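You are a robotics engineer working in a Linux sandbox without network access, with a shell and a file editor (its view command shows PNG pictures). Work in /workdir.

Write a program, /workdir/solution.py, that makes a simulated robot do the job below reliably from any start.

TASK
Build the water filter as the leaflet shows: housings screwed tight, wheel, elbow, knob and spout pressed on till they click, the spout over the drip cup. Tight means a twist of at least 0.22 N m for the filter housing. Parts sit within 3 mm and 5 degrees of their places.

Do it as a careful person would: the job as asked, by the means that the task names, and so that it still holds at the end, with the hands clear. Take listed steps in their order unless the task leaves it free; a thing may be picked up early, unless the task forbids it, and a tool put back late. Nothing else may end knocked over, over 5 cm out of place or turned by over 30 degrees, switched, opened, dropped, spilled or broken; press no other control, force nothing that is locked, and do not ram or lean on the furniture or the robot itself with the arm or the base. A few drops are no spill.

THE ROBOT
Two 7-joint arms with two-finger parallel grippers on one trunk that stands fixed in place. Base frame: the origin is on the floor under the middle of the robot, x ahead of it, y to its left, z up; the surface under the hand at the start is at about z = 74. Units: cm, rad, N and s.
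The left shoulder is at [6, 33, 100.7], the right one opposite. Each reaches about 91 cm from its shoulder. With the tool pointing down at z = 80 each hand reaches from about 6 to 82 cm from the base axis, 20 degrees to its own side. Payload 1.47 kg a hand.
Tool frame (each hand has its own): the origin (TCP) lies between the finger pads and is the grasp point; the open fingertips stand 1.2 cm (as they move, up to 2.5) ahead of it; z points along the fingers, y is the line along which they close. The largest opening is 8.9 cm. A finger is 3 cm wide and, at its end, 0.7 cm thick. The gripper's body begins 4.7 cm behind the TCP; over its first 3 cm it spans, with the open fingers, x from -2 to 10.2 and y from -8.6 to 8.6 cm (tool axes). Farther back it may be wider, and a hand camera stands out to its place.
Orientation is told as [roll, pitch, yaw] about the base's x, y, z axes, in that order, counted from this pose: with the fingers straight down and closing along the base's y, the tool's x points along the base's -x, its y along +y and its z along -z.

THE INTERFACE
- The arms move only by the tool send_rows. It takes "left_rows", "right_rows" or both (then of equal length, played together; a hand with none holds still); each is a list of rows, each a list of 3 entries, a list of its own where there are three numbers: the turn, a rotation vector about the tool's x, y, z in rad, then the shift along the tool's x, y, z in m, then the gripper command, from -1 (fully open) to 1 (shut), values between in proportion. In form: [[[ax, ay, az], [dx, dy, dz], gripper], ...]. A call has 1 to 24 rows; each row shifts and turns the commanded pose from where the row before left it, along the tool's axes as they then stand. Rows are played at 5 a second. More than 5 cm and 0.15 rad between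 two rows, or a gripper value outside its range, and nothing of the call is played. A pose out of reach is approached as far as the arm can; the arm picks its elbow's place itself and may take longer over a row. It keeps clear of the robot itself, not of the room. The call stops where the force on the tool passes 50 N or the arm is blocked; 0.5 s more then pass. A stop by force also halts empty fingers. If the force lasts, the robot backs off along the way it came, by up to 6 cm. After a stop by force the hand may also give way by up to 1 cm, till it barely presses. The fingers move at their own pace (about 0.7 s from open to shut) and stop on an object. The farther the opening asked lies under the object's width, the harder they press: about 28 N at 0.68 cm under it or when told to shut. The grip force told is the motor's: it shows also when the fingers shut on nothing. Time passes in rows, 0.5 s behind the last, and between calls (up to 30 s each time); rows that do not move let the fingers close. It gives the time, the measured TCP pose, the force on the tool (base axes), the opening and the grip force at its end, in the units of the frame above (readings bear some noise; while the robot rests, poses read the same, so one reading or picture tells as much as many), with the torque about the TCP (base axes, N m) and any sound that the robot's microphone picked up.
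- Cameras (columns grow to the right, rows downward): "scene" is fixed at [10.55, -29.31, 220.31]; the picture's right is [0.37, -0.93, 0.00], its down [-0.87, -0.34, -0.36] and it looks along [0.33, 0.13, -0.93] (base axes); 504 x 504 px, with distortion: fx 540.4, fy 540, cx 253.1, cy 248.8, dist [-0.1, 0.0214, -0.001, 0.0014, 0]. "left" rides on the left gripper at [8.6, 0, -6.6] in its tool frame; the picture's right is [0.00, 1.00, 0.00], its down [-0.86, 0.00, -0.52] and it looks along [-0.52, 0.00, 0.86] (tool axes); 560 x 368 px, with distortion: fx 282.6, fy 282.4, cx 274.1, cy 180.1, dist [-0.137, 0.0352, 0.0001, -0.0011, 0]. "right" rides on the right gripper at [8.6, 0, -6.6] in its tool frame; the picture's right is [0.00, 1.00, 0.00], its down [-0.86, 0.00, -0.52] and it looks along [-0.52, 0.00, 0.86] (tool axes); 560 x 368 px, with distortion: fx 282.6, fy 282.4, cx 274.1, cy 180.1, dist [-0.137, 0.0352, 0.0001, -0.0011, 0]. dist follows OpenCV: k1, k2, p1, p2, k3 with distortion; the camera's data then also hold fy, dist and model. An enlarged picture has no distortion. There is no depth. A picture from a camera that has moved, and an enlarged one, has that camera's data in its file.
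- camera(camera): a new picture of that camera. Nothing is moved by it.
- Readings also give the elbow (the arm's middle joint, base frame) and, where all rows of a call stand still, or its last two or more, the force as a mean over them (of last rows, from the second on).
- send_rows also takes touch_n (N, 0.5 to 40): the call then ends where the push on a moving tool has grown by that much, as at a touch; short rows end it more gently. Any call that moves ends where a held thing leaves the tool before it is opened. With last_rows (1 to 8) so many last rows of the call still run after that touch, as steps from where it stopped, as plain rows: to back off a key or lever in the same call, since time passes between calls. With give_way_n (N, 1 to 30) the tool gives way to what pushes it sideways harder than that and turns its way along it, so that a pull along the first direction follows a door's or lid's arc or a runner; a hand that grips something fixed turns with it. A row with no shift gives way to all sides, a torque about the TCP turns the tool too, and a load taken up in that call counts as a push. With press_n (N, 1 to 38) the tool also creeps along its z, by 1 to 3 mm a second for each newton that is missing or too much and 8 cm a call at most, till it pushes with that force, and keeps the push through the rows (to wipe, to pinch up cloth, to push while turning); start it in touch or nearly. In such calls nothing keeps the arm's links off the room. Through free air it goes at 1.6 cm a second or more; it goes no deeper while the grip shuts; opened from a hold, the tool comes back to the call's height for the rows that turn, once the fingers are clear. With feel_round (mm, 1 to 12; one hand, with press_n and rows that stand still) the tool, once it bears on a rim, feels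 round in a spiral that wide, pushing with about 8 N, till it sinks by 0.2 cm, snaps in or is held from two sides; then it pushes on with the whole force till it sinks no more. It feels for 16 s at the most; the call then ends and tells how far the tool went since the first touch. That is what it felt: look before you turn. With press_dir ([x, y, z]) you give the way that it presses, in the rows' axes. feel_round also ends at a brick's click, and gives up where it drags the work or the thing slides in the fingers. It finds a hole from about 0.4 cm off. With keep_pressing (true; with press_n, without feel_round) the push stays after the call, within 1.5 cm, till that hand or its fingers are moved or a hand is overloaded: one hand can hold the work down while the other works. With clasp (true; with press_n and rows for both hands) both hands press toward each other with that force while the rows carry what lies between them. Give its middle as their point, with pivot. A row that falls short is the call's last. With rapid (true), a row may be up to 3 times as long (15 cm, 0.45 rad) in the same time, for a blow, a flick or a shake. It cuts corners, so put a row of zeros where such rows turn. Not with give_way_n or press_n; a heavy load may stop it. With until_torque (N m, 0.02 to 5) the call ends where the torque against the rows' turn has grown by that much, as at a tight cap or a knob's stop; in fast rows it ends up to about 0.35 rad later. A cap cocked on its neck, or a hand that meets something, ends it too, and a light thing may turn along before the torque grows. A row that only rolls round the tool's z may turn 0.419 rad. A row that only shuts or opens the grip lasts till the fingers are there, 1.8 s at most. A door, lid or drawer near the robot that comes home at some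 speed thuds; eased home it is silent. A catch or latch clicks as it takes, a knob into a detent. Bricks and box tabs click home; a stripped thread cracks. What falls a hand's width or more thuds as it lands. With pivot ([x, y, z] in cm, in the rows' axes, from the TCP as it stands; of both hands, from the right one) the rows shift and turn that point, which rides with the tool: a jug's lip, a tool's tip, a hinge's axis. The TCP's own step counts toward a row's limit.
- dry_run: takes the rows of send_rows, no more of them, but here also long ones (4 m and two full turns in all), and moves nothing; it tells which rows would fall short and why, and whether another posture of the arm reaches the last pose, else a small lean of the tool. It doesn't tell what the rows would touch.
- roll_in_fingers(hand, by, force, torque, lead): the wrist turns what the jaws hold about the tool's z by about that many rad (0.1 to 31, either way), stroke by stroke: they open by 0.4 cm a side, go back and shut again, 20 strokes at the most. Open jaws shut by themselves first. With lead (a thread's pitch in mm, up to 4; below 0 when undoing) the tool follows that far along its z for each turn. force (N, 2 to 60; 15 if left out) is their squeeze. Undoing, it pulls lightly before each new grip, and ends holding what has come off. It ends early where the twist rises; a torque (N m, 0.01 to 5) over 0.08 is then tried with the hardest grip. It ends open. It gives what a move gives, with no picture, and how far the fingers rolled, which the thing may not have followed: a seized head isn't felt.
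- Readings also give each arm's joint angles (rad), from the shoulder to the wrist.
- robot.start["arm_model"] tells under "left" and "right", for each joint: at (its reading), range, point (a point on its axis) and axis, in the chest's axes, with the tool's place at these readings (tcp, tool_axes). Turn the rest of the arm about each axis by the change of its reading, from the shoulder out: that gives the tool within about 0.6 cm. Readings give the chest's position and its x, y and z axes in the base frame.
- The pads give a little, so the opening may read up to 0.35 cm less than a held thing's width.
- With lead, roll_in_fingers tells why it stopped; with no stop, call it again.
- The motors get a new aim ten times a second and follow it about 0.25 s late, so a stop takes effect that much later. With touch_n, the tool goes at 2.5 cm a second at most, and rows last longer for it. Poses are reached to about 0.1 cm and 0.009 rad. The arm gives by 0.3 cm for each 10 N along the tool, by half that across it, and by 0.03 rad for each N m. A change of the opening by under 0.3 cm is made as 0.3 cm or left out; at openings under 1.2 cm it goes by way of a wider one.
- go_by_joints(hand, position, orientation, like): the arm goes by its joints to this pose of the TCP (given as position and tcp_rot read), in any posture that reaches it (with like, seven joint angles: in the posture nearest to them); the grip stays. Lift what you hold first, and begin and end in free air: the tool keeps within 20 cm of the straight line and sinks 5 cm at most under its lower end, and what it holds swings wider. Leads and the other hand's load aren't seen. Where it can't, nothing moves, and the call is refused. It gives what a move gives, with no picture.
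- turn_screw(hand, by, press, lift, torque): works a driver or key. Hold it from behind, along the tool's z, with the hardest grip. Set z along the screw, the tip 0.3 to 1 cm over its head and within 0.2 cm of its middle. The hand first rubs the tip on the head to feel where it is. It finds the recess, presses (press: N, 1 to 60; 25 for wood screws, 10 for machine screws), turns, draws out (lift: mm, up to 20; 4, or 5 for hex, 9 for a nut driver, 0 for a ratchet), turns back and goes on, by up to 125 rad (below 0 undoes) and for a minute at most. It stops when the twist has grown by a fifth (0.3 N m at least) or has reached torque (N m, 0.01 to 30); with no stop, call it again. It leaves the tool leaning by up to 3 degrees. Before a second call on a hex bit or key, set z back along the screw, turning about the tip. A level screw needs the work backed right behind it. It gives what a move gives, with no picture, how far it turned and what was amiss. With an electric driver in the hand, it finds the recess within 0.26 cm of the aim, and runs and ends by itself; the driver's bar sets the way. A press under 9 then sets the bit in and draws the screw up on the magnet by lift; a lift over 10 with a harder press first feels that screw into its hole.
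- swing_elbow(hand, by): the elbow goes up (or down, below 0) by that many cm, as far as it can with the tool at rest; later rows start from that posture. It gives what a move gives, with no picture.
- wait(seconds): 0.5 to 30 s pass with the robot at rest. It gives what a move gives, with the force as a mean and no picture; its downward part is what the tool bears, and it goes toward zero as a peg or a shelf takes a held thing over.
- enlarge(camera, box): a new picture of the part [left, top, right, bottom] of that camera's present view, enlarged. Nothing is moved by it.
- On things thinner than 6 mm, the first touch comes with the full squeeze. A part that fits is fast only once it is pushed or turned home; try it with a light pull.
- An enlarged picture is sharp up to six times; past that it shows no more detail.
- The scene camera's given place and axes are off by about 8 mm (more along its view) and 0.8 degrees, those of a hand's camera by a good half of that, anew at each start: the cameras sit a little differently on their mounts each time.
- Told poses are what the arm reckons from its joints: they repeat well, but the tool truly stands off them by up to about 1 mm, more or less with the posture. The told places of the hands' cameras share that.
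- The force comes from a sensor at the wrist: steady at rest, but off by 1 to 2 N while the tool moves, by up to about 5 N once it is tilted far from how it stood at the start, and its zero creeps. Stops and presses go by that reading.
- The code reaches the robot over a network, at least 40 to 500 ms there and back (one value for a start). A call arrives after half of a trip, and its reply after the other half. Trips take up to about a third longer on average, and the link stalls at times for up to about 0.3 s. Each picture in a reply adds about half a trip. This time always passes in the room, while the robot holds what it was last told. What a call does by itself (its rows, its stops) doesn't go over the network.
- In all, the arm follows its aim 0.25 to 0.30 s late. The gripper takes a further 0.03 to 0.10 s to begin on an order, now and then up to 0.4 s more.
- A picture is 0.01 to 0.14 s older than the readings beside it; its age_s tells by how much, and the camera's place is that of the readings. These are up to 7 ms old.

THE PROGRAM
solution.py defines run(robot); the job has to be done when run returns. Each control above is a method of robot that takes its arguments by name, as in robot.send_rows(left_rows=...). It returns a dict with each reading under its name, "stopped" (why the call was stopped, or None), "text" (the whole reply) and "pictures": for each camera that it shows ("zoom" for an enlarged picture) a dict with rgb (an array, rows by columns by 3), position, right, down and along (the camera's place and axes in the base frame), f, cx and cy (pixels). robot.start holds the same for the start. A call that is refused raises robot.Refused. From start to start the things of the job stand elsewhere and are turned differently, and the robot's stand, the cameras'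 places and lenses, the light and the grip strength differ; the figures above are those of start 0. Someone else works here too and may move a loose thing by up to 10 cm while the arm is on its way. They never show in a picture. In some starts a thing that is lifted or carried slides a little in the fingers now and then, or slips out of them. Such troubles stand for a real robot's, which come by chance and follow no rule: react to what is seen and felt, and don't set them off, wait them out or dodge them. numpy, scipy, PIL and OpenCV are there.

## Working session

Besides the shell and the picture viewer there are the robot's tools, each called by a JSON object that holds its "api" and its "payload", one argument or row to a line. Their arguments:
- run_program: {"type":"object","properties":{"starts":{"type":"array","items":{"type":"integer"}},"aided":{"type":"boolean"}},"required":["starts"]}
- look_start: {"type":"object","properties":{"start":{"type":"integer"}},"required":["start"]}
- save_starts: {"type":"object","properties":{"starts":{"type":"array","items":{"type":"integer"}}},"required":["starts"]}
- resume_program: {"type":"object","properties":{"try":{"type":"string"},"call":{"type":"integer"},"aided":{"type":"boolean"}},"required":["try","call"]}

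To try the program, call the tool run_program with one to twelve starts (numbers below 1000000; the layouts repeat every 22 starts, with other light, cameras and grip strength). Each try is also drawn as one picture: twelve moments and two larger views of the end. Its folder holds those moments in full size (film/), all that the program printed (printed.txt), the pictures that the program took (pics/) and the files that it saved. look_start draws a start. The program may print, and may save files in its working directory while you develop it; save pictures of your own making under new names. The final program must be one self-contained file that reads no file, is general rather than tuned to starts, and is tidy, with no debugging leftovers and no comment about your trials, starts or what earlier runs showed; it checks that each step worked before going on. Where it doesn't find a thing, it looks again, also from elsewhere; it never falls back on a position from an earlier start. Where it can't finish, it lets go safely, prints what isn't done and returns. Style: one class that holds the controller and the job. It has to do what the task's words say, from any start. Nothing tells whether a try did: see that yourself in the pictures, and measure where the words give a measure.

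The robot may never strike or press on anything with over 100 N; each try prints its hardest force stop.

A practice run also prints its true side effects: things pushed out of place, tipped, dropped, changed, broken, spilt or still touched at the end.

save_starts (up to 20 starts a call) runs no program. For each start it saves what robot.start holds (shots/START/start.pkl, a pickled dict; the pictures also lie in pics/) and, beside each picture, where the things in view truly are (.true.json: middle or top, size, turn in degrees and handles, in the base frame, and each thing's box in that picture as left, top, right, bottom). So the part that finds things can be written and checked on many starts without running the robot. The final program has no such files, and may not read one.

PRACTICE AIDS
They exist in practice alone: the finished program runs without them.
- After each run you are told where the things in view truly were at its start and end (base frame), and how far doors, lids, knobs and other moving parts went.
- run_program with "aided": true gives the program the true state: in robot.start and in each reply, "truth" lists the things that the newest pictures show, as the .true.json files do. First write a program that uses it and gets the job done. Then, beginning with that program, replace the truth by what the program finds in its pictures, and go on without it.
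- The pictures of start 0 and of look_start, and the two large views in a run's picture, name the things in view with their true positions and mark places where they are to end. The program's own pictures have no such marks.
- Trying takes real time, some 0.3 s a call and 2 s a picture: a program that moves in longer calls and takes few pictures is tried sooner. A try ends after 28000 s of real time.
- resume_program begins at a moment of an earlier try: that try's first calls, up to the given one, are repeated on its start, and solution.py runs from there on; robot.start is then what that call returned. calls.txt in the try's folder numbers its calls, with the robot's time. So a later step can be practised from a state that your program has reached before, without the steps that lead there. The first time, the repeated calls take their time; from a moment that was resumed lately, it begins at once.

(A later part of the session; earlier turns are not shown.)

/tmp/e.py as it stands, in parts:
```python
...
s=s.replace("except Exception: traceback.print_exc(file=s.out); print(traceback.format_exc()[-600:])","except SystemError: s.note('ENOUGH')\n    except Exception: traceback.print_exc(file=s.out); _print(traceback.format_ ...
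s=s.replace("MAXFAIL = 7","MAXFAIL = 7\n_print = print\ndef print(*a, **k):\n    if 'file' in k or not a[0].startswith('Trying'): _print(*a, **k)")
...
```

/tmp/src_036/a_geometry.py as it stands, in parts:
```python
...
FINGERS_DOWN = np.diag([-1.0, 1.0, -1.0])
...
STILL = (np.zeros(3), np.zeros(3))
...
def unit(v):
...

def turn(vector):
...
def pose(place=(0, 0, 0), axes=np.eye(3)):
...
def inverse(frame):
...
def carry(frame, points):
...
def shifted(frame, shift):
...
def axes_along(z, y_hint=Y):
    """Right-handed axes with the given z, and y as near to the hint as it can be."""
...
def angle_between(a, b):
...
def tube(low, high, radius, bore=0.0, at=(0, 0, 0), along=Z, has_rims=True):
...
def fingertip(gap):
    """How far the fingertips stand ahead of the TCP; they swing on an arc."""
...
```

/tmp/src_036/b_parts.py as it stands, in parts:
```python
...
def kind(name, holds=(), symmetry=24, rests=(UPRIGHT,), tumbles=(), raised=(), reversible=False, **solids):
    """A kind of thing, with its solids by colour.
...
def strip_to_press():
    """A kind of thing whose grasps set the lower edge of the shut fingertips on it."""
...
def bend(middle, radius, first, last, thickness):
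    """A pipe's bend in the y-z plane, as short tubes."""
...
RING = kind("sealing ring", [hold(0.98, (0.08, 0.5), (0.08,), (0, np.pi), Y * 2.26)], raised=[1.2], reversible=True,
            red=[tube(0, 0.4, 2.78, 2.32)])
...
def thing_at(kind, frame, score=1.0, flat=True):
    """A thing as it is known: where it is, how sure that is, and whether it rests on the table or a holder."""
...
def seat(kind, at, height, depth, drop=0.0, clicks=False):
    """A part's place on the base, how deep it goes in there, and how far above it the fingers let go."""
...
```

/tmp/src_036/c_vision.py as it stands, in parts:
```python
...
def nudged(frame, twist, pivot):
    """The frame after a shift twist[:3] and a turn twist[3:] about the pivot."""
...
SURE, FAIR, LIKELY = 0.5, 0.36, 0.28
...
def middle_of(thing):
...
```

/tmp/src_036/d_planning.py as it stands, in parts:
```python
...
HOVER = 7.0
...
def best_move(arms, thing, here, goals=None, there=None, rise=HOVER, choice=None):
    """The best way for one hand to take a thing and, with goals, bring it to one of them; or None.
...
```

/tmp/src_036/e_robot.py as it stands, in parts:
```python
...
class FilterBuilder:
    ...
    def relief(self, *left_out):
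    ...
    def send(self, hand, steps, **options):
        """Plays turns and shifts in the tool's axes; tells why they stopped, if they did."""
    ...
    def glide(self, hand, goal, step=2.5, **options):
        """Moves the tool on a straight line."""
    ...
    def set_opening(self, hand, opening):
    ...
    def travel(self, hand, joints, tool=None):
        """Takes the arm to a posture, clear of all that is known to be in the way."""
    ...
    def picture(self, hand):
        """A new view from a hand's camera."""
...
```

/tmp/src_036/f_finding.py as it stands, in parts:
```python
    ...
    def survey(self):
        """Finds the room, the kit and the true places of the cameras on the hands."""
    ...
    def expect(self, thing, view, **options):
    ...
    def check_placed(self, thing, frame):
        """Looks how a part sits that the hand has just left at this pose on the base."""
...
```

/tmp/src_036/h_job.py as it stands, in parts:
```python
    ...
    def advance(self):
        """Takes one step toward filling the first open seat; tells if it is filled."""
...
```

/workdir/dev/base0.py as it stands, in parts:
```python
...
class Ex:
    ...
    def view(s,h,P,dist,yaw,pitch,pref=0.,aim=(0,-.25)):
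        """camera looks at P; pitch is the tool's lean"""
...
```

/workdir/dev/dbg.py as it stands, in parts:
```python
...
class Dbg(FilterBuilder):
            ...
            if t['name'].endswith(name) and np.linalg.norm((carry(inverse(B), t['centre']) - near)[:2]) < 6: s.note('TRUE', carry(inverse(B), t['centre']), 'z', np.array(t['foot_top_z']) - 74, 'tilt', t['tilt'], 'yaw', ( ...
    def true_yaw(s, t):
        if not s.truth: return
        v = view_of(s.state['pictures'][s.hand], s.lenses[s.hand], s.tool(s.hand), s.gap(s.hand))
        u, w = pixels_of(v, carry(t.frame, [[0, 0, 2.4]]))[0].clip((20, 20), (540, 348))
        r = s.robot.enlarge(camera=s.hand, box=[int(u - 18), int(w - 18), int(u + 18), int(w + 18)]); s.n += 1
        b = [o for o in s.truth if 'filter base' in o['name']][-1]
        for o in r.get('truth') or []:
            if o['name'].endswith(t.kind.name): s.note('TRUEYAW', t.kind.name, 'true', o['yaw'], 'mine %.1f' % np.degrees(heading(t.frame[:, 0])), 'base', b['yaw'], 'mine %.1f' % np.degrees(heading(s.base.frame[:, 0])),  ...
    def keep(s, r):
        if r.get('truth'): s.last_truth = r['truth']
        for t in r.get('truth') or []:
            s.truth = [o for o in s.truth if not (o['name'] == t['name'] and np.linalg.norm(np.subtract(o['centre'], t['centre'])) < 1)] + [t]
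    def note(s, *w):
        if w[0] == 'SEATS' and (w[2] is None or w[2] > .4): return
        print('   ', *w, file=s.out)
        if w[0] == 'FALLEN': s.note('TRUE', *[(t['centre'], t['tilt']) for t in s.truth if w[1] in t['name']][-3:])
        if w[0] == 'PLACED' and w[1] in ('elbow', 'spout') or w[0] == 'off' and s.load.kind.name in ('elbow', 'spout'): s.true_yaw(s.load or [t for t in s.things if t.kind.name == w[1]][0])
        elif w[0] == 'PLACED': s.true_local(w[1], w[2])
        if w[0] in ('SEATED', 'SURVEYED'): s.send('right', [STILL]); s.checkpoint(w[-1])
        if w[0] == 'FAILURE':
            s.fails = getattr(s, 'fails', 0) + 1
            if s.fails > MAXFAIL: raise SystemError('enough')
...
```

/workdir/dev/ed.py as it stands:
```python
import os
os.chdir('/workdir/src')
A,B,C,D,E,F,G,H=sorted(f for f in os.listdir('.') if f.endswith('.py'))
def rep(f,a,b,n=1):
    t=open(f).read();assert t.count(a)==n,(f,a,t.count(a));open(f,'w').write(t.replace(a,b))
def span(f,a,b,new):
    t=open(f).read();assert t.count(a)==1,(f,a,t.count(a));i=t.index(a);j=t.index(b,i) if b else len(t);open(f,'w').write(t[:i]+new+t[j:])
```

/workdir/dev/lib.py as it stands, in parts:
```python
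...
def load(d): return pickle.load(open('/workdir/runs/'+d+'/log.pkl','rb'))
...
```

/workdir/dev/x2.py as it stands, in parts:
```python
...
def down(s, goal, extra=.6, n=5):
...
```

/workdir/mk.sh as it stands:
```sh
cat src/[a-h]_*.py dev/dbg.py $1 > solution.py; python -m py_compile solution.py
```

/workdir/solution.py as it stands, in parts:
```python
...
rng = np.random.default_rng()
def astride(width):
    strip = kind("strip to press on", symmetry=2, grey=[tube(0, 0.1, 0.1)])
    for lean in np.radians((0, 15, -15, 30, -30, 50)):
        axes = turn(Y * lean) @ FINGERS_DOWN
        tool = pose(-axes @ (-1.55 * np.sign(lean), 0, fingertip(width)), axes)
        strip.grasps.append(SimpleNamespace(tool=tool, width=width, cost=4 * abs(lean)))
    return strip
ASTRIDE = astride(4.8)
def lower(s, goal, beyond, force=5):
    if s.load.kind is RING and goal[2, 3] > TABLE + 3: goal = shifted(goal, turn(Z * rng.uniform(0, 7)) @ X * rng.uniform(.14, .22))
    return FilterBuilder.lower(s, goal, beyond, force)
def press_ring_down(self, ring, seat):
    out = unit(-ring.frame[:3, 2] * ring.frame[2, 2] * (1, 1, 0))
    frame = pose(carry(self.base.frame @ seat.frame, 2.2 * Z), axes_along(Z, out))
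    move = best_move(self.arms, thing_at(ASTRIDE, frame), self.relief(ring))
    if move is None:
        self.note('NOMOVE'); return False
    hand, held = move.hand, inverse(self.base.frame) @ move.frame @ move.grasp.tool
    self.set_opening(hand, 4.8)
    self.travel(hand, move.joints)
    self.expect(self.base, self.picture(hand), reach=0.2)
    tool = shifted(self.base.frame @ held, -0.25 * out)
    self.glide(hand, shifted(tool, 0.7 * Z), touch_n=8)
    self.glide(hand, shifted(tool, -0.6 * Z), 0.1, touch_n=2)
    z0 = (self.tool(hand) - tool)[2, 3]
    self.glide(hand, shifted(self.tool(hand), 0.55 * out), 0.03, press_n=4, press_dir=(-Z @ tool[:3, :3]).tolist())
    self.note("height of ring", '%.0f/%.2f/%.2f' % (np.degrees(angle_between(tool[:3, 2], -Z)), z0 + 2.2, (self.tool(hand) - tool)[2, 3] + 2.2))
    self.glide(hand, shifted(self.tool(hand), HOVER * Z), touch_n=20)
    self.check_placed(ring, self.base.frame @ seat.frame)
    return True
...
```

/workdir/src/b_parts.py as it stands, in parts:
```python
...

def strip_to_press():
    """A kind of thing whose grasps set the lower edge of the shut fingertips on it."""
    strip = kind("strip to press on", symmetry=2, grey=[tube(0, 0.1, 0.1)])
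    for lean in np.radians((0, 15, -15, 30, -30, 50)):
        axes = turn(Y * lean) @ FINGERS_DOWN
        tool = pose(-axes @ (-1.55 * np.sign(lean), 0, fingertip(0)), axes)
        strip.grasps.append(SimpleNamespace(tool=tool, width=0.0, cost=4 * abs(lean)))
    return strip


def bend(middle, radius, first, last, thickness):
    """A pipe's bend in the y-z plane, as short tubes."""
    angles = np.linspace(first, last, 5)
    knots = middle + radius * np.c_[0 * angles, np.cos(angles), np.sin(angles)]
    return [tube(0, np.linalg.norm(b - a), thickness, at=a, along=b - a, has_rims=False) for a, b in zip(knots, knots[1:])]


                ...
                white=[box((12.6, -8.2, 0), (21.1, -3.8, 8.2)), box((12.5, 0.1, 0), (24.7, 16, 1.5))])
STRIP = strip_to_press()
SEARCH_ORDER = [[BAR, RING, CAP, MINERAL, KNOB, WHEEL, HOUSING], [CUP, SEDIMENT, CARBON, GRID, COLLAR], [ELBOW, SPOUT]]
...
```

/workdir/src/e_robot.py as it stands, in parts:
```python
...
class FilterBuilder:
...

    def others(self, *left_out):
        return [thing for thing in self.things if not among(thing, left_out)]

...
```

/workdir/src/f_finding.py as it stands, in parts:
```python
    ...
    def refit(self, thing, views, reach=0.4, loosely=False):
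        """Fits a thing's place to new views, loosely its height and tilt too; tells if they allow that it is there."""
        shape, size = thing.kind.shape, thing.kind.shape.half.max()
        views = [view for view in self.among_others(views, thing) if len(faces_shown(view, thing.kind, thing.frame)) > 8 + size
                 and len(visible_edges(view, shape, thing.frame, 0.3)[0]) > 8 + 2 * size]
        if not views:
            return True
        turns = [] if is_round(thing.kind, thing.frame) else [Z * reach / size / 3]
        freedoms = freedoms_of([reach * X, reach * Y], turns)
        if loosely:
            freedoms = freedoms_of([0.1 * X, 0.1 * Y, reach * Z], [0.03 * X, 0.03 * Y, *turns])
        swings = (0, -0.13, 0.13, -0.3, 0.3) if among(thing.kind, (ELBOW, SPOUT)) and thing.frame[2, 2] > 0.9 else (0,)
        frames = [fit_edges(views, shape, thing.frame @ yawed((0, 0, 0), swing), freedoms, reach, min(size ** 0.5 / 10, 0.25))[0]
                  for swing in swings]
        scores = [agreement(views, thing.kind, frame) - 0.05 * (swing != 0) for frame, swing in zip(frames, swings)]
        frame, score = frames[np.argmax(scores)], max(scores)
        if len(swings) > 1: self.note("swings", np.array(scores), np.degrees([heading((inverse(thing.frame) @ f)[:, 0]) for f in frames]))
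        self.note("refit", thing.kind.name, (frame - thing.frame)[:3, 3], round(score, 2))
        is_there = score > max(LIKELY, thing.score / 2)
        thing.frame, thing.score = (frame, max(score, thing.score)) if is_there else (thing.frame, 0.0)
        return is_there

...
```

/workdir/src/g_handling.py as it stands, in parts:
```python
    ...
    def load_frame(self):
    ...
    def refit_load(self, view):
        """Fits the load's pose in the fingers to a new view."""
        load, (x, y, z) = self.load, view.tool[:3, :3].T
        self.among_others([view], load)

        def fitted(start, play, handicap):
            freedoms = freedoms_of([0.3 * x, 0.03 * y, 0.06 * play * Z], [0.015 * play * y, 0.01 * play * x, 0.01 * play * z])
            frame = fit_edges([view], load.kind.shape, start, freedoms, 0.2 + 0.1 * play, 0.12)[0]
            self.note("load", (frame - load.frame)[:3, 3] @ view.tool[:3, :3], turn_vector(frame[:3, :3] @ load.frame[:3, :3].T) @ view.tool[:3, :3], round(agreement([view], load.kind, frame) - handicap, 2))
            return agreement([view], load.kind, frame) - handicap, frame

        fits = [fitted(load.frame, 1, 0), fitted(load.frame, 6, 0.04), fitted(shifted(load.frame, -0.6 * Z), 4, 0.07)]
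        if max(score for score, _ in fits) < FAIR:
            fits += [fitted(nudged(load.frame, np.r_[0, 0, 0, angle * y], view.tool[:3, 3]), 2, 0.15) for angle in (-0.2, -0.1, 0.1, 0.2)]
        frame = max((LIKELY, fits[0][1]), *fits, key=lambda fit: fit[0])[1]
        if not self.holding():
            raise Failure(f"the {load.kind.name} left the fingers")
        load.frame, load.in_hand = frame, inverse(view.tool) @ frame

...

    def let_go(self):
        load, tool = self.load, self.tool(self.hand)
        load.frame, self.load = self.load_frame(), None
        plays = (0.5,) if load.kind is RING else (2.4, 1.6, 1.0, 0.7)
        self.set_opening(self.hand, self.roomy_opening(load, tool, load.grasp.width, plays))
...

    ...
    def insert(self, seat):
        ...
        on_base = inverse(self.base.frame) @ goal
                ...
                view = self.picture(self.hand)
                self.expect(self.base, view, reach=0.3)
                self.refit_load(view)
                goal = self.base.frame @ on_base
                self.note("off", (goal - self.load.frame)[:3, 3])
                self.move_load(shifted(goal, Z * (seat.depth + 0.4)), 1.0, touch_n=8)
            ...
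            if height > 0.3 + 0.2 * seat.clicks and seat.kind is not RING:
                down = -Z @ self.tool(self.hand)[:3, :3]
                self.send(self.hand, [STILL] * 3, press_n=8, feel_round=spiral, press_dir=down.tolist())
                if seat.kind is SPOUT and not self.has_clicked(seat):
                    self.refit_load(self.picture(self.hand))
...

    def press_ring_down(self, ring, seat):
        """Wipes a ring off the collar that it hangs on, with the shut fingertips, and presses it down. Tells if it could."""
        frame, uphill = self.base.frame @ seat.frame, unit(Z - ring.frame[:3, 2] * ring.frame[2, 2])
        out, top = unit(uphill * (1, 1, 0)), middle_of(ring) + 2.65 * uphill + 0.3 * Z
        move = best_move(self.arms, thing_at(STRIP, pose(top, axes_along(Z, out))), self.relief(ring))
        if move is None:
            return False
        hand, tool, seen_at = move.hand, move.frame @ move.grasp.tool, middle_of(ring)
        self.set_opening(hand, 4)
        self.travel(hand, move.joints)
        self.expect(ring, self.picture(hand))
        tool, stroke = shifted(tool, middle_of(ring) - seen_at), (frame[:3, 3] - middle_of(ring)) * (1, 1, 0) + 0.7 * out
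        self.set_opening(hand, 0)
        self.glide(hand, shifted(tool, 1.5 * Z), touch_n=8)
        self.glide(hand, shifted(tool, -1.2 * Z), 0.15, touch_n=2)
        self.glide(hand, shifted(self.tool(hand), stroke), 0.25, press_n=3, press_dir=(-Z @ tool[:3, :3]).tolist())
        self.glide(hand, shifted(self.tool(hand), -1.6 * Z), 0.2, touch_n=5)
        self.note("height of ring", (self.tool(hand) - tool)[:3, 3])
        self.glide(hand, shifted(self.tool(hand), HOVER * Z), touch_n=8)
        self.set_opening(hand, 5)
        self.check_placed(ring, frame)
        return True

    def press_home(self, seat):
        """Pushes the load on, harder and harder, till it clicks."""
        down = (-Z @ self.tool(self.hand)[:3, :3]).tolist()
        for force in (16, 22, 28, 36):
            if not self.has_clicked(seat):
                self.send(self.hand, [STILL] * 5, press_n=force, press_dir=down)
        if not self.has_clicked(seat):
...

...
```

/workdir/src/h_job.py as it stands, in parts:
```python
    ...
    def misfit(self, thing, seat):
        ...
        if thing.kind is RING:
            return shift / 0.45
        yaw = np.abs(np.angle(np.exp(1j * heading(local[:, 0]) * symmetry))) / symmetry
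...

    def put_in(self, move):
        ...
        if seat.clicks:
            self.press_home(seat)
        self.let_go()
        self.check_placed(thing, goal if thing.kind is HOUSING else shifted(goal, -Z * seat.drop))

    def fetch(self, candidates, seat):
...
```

```bash
cd /workdir; cat dev/x3.py dev/rs.sh; grep -h -A12 "TAKE sealing ring" runs/036_start45/out.txt | head -5; sed -n '/TAKE sealing ring/,/SEATED/p' runs/036_start45/out.txt | head -50 | cut -c1-200
```

```text
def main(s):
    if not s.resumed: s.survey()
    for hand in HANDS:
        for p, n in ((INLET + Z * 4, 2), (STAGES[0] + Z * 4, 2), (STAGES[1] + Z * 4, 2), (STAGES[2] + Z * 4, 2), (OUTLET + Z * 4, 2), (VALVE + Z * 4, 2), (HOLDER + Z * 2, 2)):
            views = []
            for d in (17, 19):
                try: views.append(s.look_at(carry(s.base.frame, p), d, [hand], views))
                except Failure as f: s.note(f)
            if hand == 'right' and views: s.call('enlarge', camera=hand, box=[200, 120, 350, 240])
    seen = []
    for t in s.loose():
        if among(t.kind, seen) or t.kind is SPOUT: continue
        seen.append(t.kind)
        try:
            s.views_of(middle_of(t), 17, 3); s.call('enlarge', camera=s.hand, box=[200, 120, 350, 240])
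        except Failure as f: s.note(f)
for d in /workdir/runs/$1*; do echo -n "${d##*/}: "; grep -e TRUE -e 'height of' -e NOMOVE -e SEATED -e FAILURE -e PLUCK -e 'TAKE seal' $d/out.txt | awk '/TRUE \[/{for(i=1;i<NF;i++) if($i=="tilt") printf "%s ",$(i+1)} /height of/{printf "(%s) ",$NF} /NOMOVE/{printf "NM "} /PLUCK/{printf "K "} /TAKE/{printf "T "} /FAILURE/{printf "F "} /SEATED seal/{printf "| "} END{print ""}'; done
    TAKE sealing ring left cost 0.1 lean 0 w 0.98 [56.02 32.32 75.2 ]
66 send l  p [ 30.96  35.52 101.66] F [0.1 0.  0.2] M [0.01 0.01 0.  ] g 3.36 0.1 
    route right 110
67 go_b r  p [ 44.64 -20.98  99.17] F [ 0.4 -0.3 -0.4] M [ 0.04  0.07 -0.02] g 5.04 0.1 
68 go_b r  p [ 30.99 -35.38 101.6 ] F [ 0.8 -0.1 -0.2] M [0.01 0.13 0.  ] g 5.04 0.1 
    TAKE sealing ring left cost 0.1 lean 0 w 0.98 [56.02 32.32 75.2 ]
66 send l  p [ 30.96  35.52 101.66] F [0.1 0.  0.2] M [0.01 0.01 0.  ] g 3.36 0.1 
    route right 110
67 go_b r  p [ 44.64 -20.98  99.17] F [ 0.4 -0.3 -0.4] M [ 0.04  0.07 -0.02] g 5.04 0.1 
68 go_b r  p [ 30.99 -35.38 101.6 ] F [ 0.8 -0.1 -0.2] M [0.01 0.13 0.  ] g 5.04 0.1 
    route left 74
69 go_b l  p [54.46 33.87 84.71] F [ 0.1 -0.3 -0.2] M [0.05 0.   0.01] g 3.36 0.0 
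70 pic 22 left
    refit sealing ring [-0.08  0.21  0.  ] 0.82
71 send l {'touch_n': 12} p [54.26 34.18 81.31] F [-0.1 -0.3  0. ] M [ 0.04 -0.01  0.01] g 3.36 0.0 
72 send l {'touch_n': 6} p [54.49 34.08 77.78] F [ 0.  -0.4  0. ] M [ 0.06 -0.02  0.  ] g 3.36 0.1 
73 send l  p [54.38 34.06 77.79] F [ 0.1 -0.5 -0.2] M [0.07 0.   0.  ] g 0.96 27.6 
74 send l {'touch_n': 15} p [54.49 34.13 84.82] F [ 0.1 -0.3 -0.4] M [0.04 0.01 0.  ] g 0.96 27.7 
    route left 100
75 go_b l  p [67.74  2.34 83.99] F [ 0.1 -0.1 -0.3] M [0.02 0.   0.  ] g 0.96 28.0 
76 pic 23 left
    refit base [-0.04  0.07  0.  ] 0.6
    load [ 0.05 -0.03 -0.07] [ 0.01 -0.01 -0.  ] 0.69
    load [ 0.07 -0.01 -0.09] [ 0.01 -0.01 -0.  ] 0.67
    load [ 0.   -0.02 -0.01] [ 0.02 -0.02  0.  ] 0.68
    off [-0.01  0.01 -3.02]
77 send l {'touch_n': 8} p [67.69  2.33 81.56] F [ 0.2 -0.2  0.1] M [0.03 0.02 0.01] g 0.96 28.2 
78 pic 24 left
    refit base [0.02 0.01 0.  ] 0.65
    load [ 0.02 -0.02 -0.01] [ 0.  0. -0.] 0.6
    load [ 0.04 -0.01 -0.02] [ 0.01  0.01 -0.  ] 0.62
    load [-0.03 -0.02  0.06] [ 0.01 -0.    0.  ] 0.57
    off [ 0.05 -0.03 -0.6 ]
79 send l {'touch_n': 8} p [67.69  2.3  81.57] F [ 0.2 -0.3 -0.5] M [0.06 0.03 0.  ] g 0.96 27.5 
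80 send l {'touch_n': 5} p [67.75  2.3  81.05] F [ 0.3 -0.4 -0.1] M [0.06 0.05 0.01] g 0.96 27.8 
    height [ 0.06 -0.05  0.04]
81 send l  p [67.74  2.29 81.03] F [ 0.2 -0.3  0.1] M [0.04 0.03 0.  ] g 1.48 0.1 
82 send l {'touch_n': 6} p [67.61  2.3  88.06] F [ 0.3 -0.3 -0.1] M [0.04 0.03 0.  ] g 1.48 0.0 
83 pic 25 left
    refit base [-0.02 -0.01  0.  ] 0.79
    route left 31
84 go_b l  p [63.58 -0.89 89.57] F [ 0.  -0.3 -0.3] M [ 0.05 -0.02  0.01] g 1.48 0.2 
85 pic 26 left
    PLACED sealing ring [-10.88   0.58   2.77] tilt 3.4 yaw -0.1 0.64
    TRUE [-10.9    0.45   3.  ] z [2.8 3.3] tilt 0 yaw 44.0
    SEATED sealing ring
    TAKE sealing ring left cost 0.1 lean 0 w 0.98 [55.78 24.97 75.2 ]
87 send l  p [63.6  -0.9  89.58] F [ 0.  -0.4 -0.2] M [ 0.06 -0.02  0.01] g 3.36 0.1 
    route left 81
88 go_b l  p [54.57 26.9  84.76] F [ 0.3 -0.3  0. ] M [0.04 0.04 0.  ] g 3.36 0.1 
89 pic 27 left
    refit sealing ring [-0.04  0.02  0.  ] 0.82
90 send l {'touch_n': 12} p [54.66 27.01 81.27] F [ 0.2 -0.3 -0.2] M [0.05 0.03 0.01] g 3.36 0.1 
91 send l {'touch_n': 6} p [54.64 26.97 77.76] F [ 0.   0.  -0.2] M [ 0.   -0.01  0.  ] g 3.36 0.1 
92 send l  p [54.64 26.97 77.79] F [ 0.1 -0.1 -0.2] M [0.02 0.01 0.  ] g 1.0 27.7 
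```

```bash
cd /workdir/dev; cat > e70.py <<'E'
from ed import *
span(B,'def strip_to_press():','def bend(','''def astride(width):
    """A kind of thing whose grasps set the lower edges of the fingertips down beside it, this far apart."""
    spot = kind("spot to press round", symmetry=2, grey=[tube(0, 0.1, 0.1)])
    for lean in np.radians((0, 15, -15, 30, -30, 50)):
        axes = turn(Y * lean) @ FINGERS_DOWN
        tool = pose(-axes @ (-1.55 * np.sign(lean), 0, fingertip(width)), axes)
        spot.grasps.append(SimpleNamespace(tool=tool, width=width, cost=4 * abs(lean)))
    return spot


''')
rep(B,'STRIP = strip_to_press()','ASTRIDE = astride(4.8)')
span(G,'    def press_ring_down(self','    def press_home(','''    def press_ring_down(self, ring, seat):
        """Wipes a ring off the collar that it hangs on, with a fingertip on its high side. Tells if it could."""
        out = unit(-ring.frame[:3, 2] * ring.frame[2, 2] * (1, 1, 0))
        spot = pose(carry(self.base.frame @ seat.frame, 2.2 * Z), axes_along(Z, out))
        astray = (middle_of(ring) - spot[:3, 3]) * (1, 1, 0)
        start = astray if np.linalg.norm(astray) > 0.4 else -0.25 * out
        move = best_move(self.arms, thing_at(ASTRIDE, shifted(spot, start)), self.relief(ring))
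        if move is None:
            return False
        hand, on_base = move.hand, inverse(self.base.frame) @ move.frame @ move.grasp.tool
        self.set_opening(hand, move.grasp.width)
        self.travel(hand, move.joints)
        self.expect(self.base, self.picture(hand), reach=0.2)
        tool = self.base.frame @ on_base
        self.glide(hand, shifted(tool, 0.7 * Z), touch_n=8)
        self.glide(hand, shifted(tool, -0.6 * Z), 0.1, touch_n=2)
        z0 = (self.tool(hand) - tool)[2, 3]
        self.glide(hand, shifted(self.tool(hand), 0.3 * out - start), 0.03, press_n=4, press_dir=self.downward(hand))
        self.note("height of ring", '%.2f/%.0f/%.2f/%.2f' % (np.linalg.norm(astray), np.degrees(angle_between(tool[:3, 2], -Z)), z0 + 2.2, (self.tool(hand) - tool)[2, 3] + 2.2))
        self.glide(hand, shifted(self.tool(hand), HOVER * Z), touch_n=20)
        self.check_placed(ring, self.base.frame @ seat.frame)
        return True

''')
rep(G,'''        z0 = (self.tool(hand) - tool)[2, 3]
''','')
rep(G,"'%.2f/%.0f/%.2f/%.2f' % (np.linalg.norm(astray), np.degrees(angle_between(tool[:3, 2], -Z)), z0 + 2.2, ","'%.2f/%.0f/%.2f' % (np.linalg.norm(astray), np.degrees(angle_between(tool[:3, 2], -Z)), ")
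rep(E,'''    def others(self''','''    def downward(self, hand):
        """The way down, in the tool's axes."""
        return (-self.tool(hand)[2, :3]).tolist()

    def others(self''')
rep(G,'''                down = -Z @ self.tool(self.hand)[:3, :3]
                self.send(self.hand, [STILL] * 3, press_n=8, feel_round=spiral, press_dir=down.tolist())
''','''                self.send(self.hand, [STILL] * 3, press_n=8, feel_round=spiral, press_dir=self.downward(self.hand))
''')
rep(G,'''        down = (-Z @ self.tool(self.hand)[:3, :3]).tolist()
''','')
rep(G,'press_n=force, press_dir=down)','press_n=force, press_dir=self.downward(self.hand))')
rep(G,'''    def let_go(self):''','''    def centre_load(self, goal):
        """Works off what little the arm has left the load beside the goal."""
        for _ in range(8):
            rest = (goal - self.load_frame())[:3, 3] * (1, 1, 0)
            if np.linalg.norm(rest) > 0.045:
                self.glide(self.hand, shifted(self.tool(self.hand), 0.8 * rest), touch_n=5)

    def let_go(self):''')
rep(H,'''            self.press_home(seat)
''','''            self.press_home(seat)
        elif thing.kind is RING:
            self.centre_load(goal)
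''')
rep(H,'shift / 0.45','shift / 0.33')
rep(G,'''                self.expect(self.base, view, reach=0.3)
                self.refit_load(view)
''','''                self.refit_load(view)
                self.expect(self.base, view, reach=0.3)
''')
rep(G,'''            fits += [fitted(nudged(load.frame, np.r_[0, 0, 0, angle * y], view.tool[:3, 3]), 2, 0.15) for angle in (-0.2, -0.1, 0.1, 0.2)]
''','''            swung = [nudged(load.frame, np.r_[0, 0, 0, angle * y], view.tool[:3, 3]) for angle in (-0.2, -0.1, 0.1, 0.2)]
            slid = [shifted(load.frame, -way * up) for up in (Z, load.frame[:3, :3] @ load.came_from[2, :3]) for way in (1.3, 2.1)]
            fits += [fitted(start, 2, 0.15) for start in swung] + [fitted(start, 4, 0.15) for start in slid]
''')
rep(F,'''        is_there = score > max(LIKELY, thing.score / 2)''','''        is_there = score > max(LIKELY, thing.score * (0.4 if thing is self.base else 0.5))''')
E
python e70.py; cd ..; python - <<'E'
import re
t=open('/workdir/dev/dbg.py').read()
i=t.index('    def true_yaw');j=t.index('    def keep')
t=t[:i]+t[j:]
t=t.replace("""        if w[0] == 'PLACED' and w[1] in ('elbow', 'spout') or w[0] == 'off' and s.load.kind.name in ('elbow', 'spout'): s.true_yaw(s.load or [t for t in s.things if t.kind.name == w[1]][0])
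        elif""","        if")
open('/workdir/dev/dbg.py','w').write(t)
E
cat > dev/x1.py <<'E'
rng = np.random.default_rng()
def centre_load(s, goal):
    return FilterBuilder.centre_load(s, shifted(goal, turn(Z * rng.uniform(0, 7)) @ X * rng.choice([.17, .22, .3, .45, .7])))
Dbg.centre_load = centre_load
def main(s):
    if not s.resumed: s.survey(); s.note('SURVEYED')
    n=0
    while len(s.filled) < 3 and n < 16:
        n += 1
        try: s.advance()
        except Failure as e: s.note('FAILURE', e); break
E
sh mk.sh dev/x1.py; grep -n "STRIP\|strip" src/*.py; cat dev/dry.sh
```

```text
export OMP_NUM_THREADS=1; cd /workdir/dev; (timeout 570 python dry.py "${1:-range(22,32)}" > /tmp/w1 2>&1 & timeout 570 python dry.py "${2:-range(32,42)}" > /tmp/w2 2>&1; wait); cat /tmp/w1 /tmp/w2
```

{"api": "run_program", "payload": {
  "starts": [44,46,48,49,50,52],
  "aided": true
}}

```text
start 44: the program ran to its end; ended at 367 s after 179 calls; force stops 0; side effects: none; picture: runs/042_start44/film.png
truly, at the start (base frame, cm): water filter base middle [62.9, -14.2, 76.4], turned -86.0 degrees; sealing ring middle [47.8, 28.2, 75.4], turned 95.0 degrees; sediment cartridge middle [92.6, 25.4, 77.5], turned 107.0 degrees; cartridge cap middle [86.9, -40.4, 75.1], turned -107.0 degrees; sealing ring middle [48.5, 20.7, 75.4], turned 95.0 degrees; carbon cartridge middle [46.1, -0.8, 77.5], turned 16.0 degrees; cartridge cap middle [48.0, -47.4, 75.1], turned -41.0 degrees; sealing ring middle [49.1, 13.3, 75.4], turned 95.0 degrees; mineral cartridge middle [70.4, 26.5, 77.5], turned 25.0 degrees; cartridge cap middle [56.3, -50.3, 75.1], turned -76.0 degrees; top bar middle [75.4, -13.5, 75.4], turned -90.0 degrees; spout collar middle [47.6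, -25.9, 75.0], turned -167.0 degrees; drip cup middle [40.2, -13.4, 75.1], turned 115.0 degrees; drip grid middle [86.0, -51.9, 75.3], turned 15.0 degrees; filter housing middle [65.8, 19.6, 76.7], turned 3.0 degrees; filter housing middle [70.3, 10.4, 76.7], turned 9.0 degrees
truly, at the end (base frame, cm): water filter base middle [62.9, -14.1, 76.4], turned -86.0 degrees; sealing ring middle [47.8, 28.2, 75.4], turned 95.0 degrees; sediment cartridge middle [92.6, 25.4, 77.5], turned 107.0 degrees; cartridge cap middle [86.9, -40.4, 75.1], turned -107.0 degrees; sealing ring middle [66.4, -3.0, 77.0], turned 22.0 degrees; carbon cartridge middle [46.1, -0.8, 77.5], turned 16.0 degrees; cartridge cap middle [48.0, -47.4, 75.1], turned -41.0 degrees; sealing ring middle [66.8, -12.1, 78.2], turned 16.0 degrees; mineral cartridge middle [70.4, 26.5, 77.5], turned 25.0 degrees; cartridge cap middle [56.3, -50.3, 75.1], turned -76.0 degrees; top bar middle [75.4, -13.5, 75.4], turned -90.0 degrees; spout collar middle [47.6, -25.9, 75.0], turned -167.0 degrees; drip cup middle [40.2, -13.4, 75.1], turned 115.0 degrees; drip grid middle [86.0, -51.9, 75.3], turned 15.0 degrees; filter housing middle [65.8, 19.6, 76.7], turned 3.0 degrees; filter housing middle [70.3, 10.4, 76.7], turned 9.0 degrees

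start 46: the program ran to its end; ended at 483 s after 228 calls; force stops 0; side effects: none; picture: runs/042_start46/film.png
truly, at the start (base frame, cm): water filter base middle [62.2, -2.8, 76.4], turned -94.0 degrees; sealing ring middle [54.4, 35.5, 75.4], turned 90.0 degrees; sediment cartridge middle [34.9, 24.6, 77.5], turned -12.0 degrees; cartridge cap middle [62.9, -27.4, 75.1], turned -177.0 degrees; sealing ring middle [54.4, 28.0, 75.4], turned 90.0 degrees; carbon cartridge middle [48.5, 10.9, 77.5], turned 78.0 degrees; cartridge cap middle [62.8, -33.3, 75.1], turned 180.0 degrees; sealing ring middle [54.4, 20.5, 75.4], turned 90.0 degrees; mineral cartridge middle [43.9, 36.6, 77.5], turned -96.0 degrees; cartridge cap middle [62.5, -44.4, 75.1], turned -147.0 degrees; top bar middle [75.7, -7.0, 75.4], turned -86.0 degrees; spout collar middle [48.0, -5.6, 75.0], turned 178.0 degrees; drip cup middle [56.0, -35.4, 75.1], turned 94.0 degrees; drip grid middle [41.2, -41.4, 75.3], turned 150.0 degrees; filter housing middle [85.2, 24.1, 76.7], turned 6.0 degrees; filter housing middle [86.6, 37.0, 76.7], turned 155.0 degrees
truly, at the end (base frame, cm): water filter base middle [62.2, -2.7, 76.4], turned -94.0 degrees; sealing ring middle [66.9, 7.8, 77.0], turned -48.0 degrees; sediment cartridge middle [34.9, 24.6, 77.5], turned -12.0 degrees; cartridge cap middle [62.9, -27.4, 75.1], turned -177.0 degrees; sealing ring middle [66.4, -0.4, 77.0], turned -15.0 degrees; carbon cartridge middle [48.5, 10.9, 77.5], turned 78.0 degrees; cartridge cap middle [62.8, -33.3, 75.1], turned 180.0 degrees; sealing ring middle [65.4, -8.6, 78.2], turned 95.0 degrees; mineral cartridge middle [43.9, 36.6, 77.5], turned -96.0 degrees; cartridge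 cap middle [62.5, -44.4, 75.1], turned -147.0 degrees; top bar middle [75.7, -7.0, 75.4], turned -86.0 degrees; spout collar middle [48.0, -5.6, 75.0], turned 178.0 degrees; drip cup middle [56.0, -35.4, 75.1], turned 94.0 degrees; drip grid middle [41.2, -41.4, 75.3], turned 150.0 degrees; filter housing middle [85.2, 24.1, 76.7], turned 6.0 degrees; filter housing middle [86.6, 37.0, 76.7], turned 155.0 degrees

start 48: the program ran to its end; ended at 270 s after 130 calls; force stops 0; side effects: none; picture: runs/042_start48/film.png
truly, at the start (base frame, cm): water filter base middle [62.6, -3.3, 76.4], turned -90.0 degrees; sealing ring middle [56.6, 37.0, 75.4], turned 112.0 degrees; sediment cartridge middle [48.6, 21.8, 77.5], turned 25.0 degrees; cartridge cap middle [42.9, -22.6, 75.1], turned 18.0 degrees; sealing ring middle [59.4, 30.1, 75.4], turned 112.0 degrees; carbon cartridge middle [42.3, 12.5, 77.5], turned 78.0 degrees; cartridge cap middle [62.5, -32.6, 75.1], turned -172.0 degrees; sealing ring middle [62.1, 23.1, 75.4], turned 112.0 degrees; mineral cartridge middle [73.0, 24.5, 77.5], turned -175.0 degrees; cartridge cap middle [37.8, -42.3, 75.1], turned -89.0 degrees; top bar middle [74.7, -5.8, 75.4], turned -87.0 degrees; spout collar middle [55.7, -42.0, 75.0], turned -35.0 degrees; drip cup middle [55.2, -32.4, 75.1], turned -81.0 degrees; drip grid middle [46.8, -36.2, 75.3], turned -137.0 degrees; filter housing middle [82.9, 23.5, 76.7], turned -5.0 degrees; filter housing middle [78.8, 35.7, 76.7], turned 22.0 degrees
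truly, at the end (base frame, cm): water filter base middle [62.6, -3.3, 76.4], turned -89.0 degrees; sealing ring middle [66.7, 7.7, 77.0], turned -21.0 degrees; sediment cartridge middle [48.6, 21.8, 77.5], turned 25.0 degrees; cartridge cap middle [42.9, -22.6, 75.1], turned 18.0 degrees; sealing ring middle [65.7, 21.1, 75.0], turned 103.0 degrees; carbon cartridge middle [42.3, 12.5, 77.5], turned 78.0 degrees; sealing ring middle [66.7, -0.7, 77.0], turned -59.0 degrees; mineral cartridge middle [73.0, 24.5, 77.5], turned -175.0 degrees; cartridge cap middle [37.8, -42.3, 75.1], turned -89.0 degrees; drip grid middle [46.8, -36.2, 75.3], turned -137.0 degrees; filter housing middle [82.9, 23.5, 76.7], turned -5.0 degrees; filter housing middle [78.8, 35.7, 76.7], turned 22.0 degrees; filter housing middle [42.9, -2.3, 76.7], turned 56.0 degrees; month wheel middle [78.0, -42.8, 75.1], turned 155.0 degrees; inlet elbow middle [76.6, -35.2, 74.8], turned 80.0 degrees; filter spout middle [71.4, -37.4, 81.5], turned 180.0 degrees

start 49: the program ran to its end; ended at 247 s after 121 calls; force stops 0; side effects: none; picture: runs/042_start49/film.png
truly, at the start (base frame, cm): water filter base middle [48.1, 0.7, 76.4], turned 176.0 degrees; sealing ring middle [55.5, 31.5, 75.4], turned 90.0 degrees; sediment cartridge middle [41.5, 26.2, 77.5], turned -103.0 degrees; cartridge cap middle [47.4, -17.8, 75.1], turned -156.0 degrees; sealing ring middle [55.5, 24.0, 75.4], turned 90.0 degrees; carbon cartridge middle [46.8, 17.0, 77.5], turned 91.0 degrees; cartridge cap middle [52.0, -32.7, 75.1], turned -168.0 degrees; sealing ring middle [55.5, 16.5, 75.4], turned 90.0 degrees; mineral cartridge middle [62.9, 21.1, 77.5], turned 116.0 degrees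; cartridge cap middle [64.0, -21.5, 75.1], turned 43.0 degrees; top bar middle [73.4, -5.8, 75.4], turned -92.0 degrees; spout collar middle [35.4, -34.8, 75.0], turned 66.0 degrees; drip cup middle [85.1, -33.4, 75.1], turned -178.0 degrees; drip grid middle [63.0, -37.2, 75.3], turned -55.0 degrees; filter housing middle [66.7, 33.7, 76.7], turned -96.0 degrees; filter housing middle [89.0, 29.1, 76.7], turned -88.0 degrees
truly, at the end (base frame, cm): water filter base middle [48.0, 0.7, 76.4], turned 176.0 degrees; sealing ring middle [50.3, -3.5, 77.0], turned -139.0 degrees; sediment cartridge middle [41.5, 26.2, 77.5], turned -103.0 degrees; cartridge cap middle [47.4, -17.8, 75.1], turned -156.0 degrees; sealing ring middle [58.5, -4.1, 77.0], turned -172.0 degrees; carbon cartridge middle [46.8, 17.0, 77.5], turned 91.0 degrees; cartridge cap middle [52.0, -32.7, 75.1], turned -168.0 degrees; sealing ring middle [41.9, -3.0, 77.0], turned -109.0 degrees; mineral cartridge middle [62.9, 21.1, 77.5], turned 116.0 degrees; cartridge cap middle [64.0, -21.5, 75.1], turned 43.0 degrees; top bar middle [73.4, -5.8, 75.4], turned -92.0 degrees; spout collar middle [35.4, -34.8, 75.0], turned 66.0 degrees; drip cup middle [85.1, -33.4, 75.1], turned -178.0 degrees; drip grid middle [63.0, -37.2, 75.3], turned -55.0 degrees; filter housing middle [66.7, 33.7, 76.7], turned -96.0 degrees; filter housing middle [89.0, 29.1, 76.7], turned -88.0 degrees

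start 50: the program ran to its end; ended at 92 s after 49 calls; force stops 0; side effects: none; picture: runs/042_start50/film.png
truly, at the start (base frame, cm): water filter base middle [61.4, -3.5, 76.4], turned -90.0 degrees; sealing ring middle [55.3, 36.2, 75.4], turned 62.0 degrees; sediment cartridge middle [74.0, 20.5, 77.5], turned -141.0 degrees; cartridge cap middle [46.9, -18.7, 75.1], turned -56.0 degrees; sealing ring middle [51.8, 29.6, 75.4], turned 62.0 degrees; carbon cartridge middle [63.0, 31.4, 77.5], turned -159.0 degrees; cartridge cap middle [42.5, -27.4, 75.1], turned 124.0 degrees; sealing ring middle [48.2, 22.9, 75.4], turned 62.0 degrees; mineral cartridge middle [38.0, 35.5, 77.5], turned 40.0 degrees; cartridge cap middle [51.5, -26.9, 75.1], turned -110.0 degrees; top bar middle [73.9, 3.8, 75.4], turned -99.0 degrees; spout collar middle [74.9, -18.0, 75.0], turned 73.0 degrees; drip cup middle [64.1, -35.4, 75.1], turned 90.0 degrees; drip grid middle [79.8, -30.6, 75.3], turned -81.0 degrees; filter housing middle [89.5, 27.2, 76.7], turned -163.0 degrees; filter housing middle [75.3, 31.7, 76.7], turned 36.0 degrees
truly, at the end (base frame, cm): water filter base middle [61.4, -3.5, 76.4], turned -90.0 degrees; sealing ring middle [61.4, 21.7, 74.2], turned -75.0 degrees; cartridge cap middle [46.9, -18.7, 75.1], turned -56.0 degrees; sealing ring middle [51.8, 29.6, 75.4], turned 62.0 degrees; carbon cartridge middle [63.0, 31.4, 77.5], turned -159.0 degrees; cartridge cap middle [42.5, -27.4, 75.1], turned 124.0 degrees; sealing ring middle [48.2, 23.0, 75.4], turned 62.0 degrees; mineral cartridge middle [38.0, 35.5, 77.5], turned 40.0 degrees; cartridge cap middle [51.5, -26.9, 75.1], turned -110.0 degrees; top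 bar middle [73.9, 3.8, 75.4], turned -99.0 degrees; spout collar middle [74.9, -18.0, 75.0], turned 73.0 degrees; drip cup middle [64.1, -35.4, 75.1], turned 90.0 degrees; drip grid middle [79.8, -30.6, 75.3], turned -81.0 degrees; filter housing middle [89.5, 27.2, 76.7], turned -163.0 degrees; filter housing middle [75.3, 31.7, 76.7], turned 36.0 degrees; filter housing middle [44.2, 4.6, 76.7], turned -171.0 degrees

start 52: the program ran to its end; ended at 469 s after 253 calls; force stops 0; side effects: none; picture: runs/042_start52/film.png
truly, at the start (base frame, cm): water filter base middle [51.7, 0.5, 76.4], turned -1.0 degrees; sealing ring middle [51.0, 37.9, 75.4], turned 102.0 degrees; sediment cartridge middle [87.4, 35.4, 77.5], turned -33.0 degrees; cartridge cap middle [56.6, -38.4, 75.1], turned 8.0 degrees; sealing ring middle [52.7, 30.5, 75.4], turned 102.0 degrees; carbon cartridge middle [64.1, 20.7, 77.5], turned -116.0 degrees; cartridge cap middle [83.1, -33.7, 75.1], turned 87.0 degrees; sealing ring middle [54.3, 23.2, 75.4], turned 102.0 degrees; mineral cartridge middle [61.6, 14.6, 77.5], turned -112.0 degrees; cartridge cap middle [38.3, -41.9, 75.1], turned -94.0 degrees; top bar middle [73.4, -1.3, 75.4], turned -91.0 degrees; spout collar middle [58.6, -15.3, 75.0], turned 12.0 degrees; drip cup middle [91.2, -31.6, 75.1], turned 79.0 degrees; drip grid middle [46.6, -20.8, 75.3], turned -127.0 degrees; filter housing middle [39.4, 24.9, 76.7], turned 141.0 degrees; filter housing middle [63.1, 35.0, 76.7], turned -111.0 degrees
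truly, at the end (base frame, cm): water filter base middle [51.6, 0.6, 76.4], turned -2.0 degrees; sealing ring middle [40.9, 5.1, 77.0], turned 52.0 degrees; sediment cartridge middle [87.4, 35.4, 77.5], turned -33.0 degrees; cartridge cap middle [56.6, -38.4, 75.1], turned 8.0 degrees; sealing ring middle [49.3, 4.9, 77.0], turned 79.0 degrees; carbon cartridge middle [64.1, 20.7, 77.5], turned -116.0 degrees; cartridge cap middle [83.1, -33.7, 75.1], turned 87.0 degrees; sealing ring middle [54.3, 23.2, 75.4], turned 102.0 degrees; mineral cartridge middle [61.6, 14.6, 77.5], turned -112.0 degrees; cartridge cap middle [38.3, -41.9, 75.1], turned -94.0 degrees; top bar middle [73.4, -1.3, 75.4], turned -91.0 degrees; spout collar middle [58.6, -15.3, 75.0], turned 12.0 degrees; drip cup middle [91.2, -31.6, 75.1], turned 79.0 degrees; drip grid middle [46.6, -20.8, 75.3], turned -127.0 degrees; filter housing middle [39.4, 24.9, 76.7], turned 141.0 degrees; filter housing middle [63.1, 35.0, 76.7], turned -111.0 degrees
```

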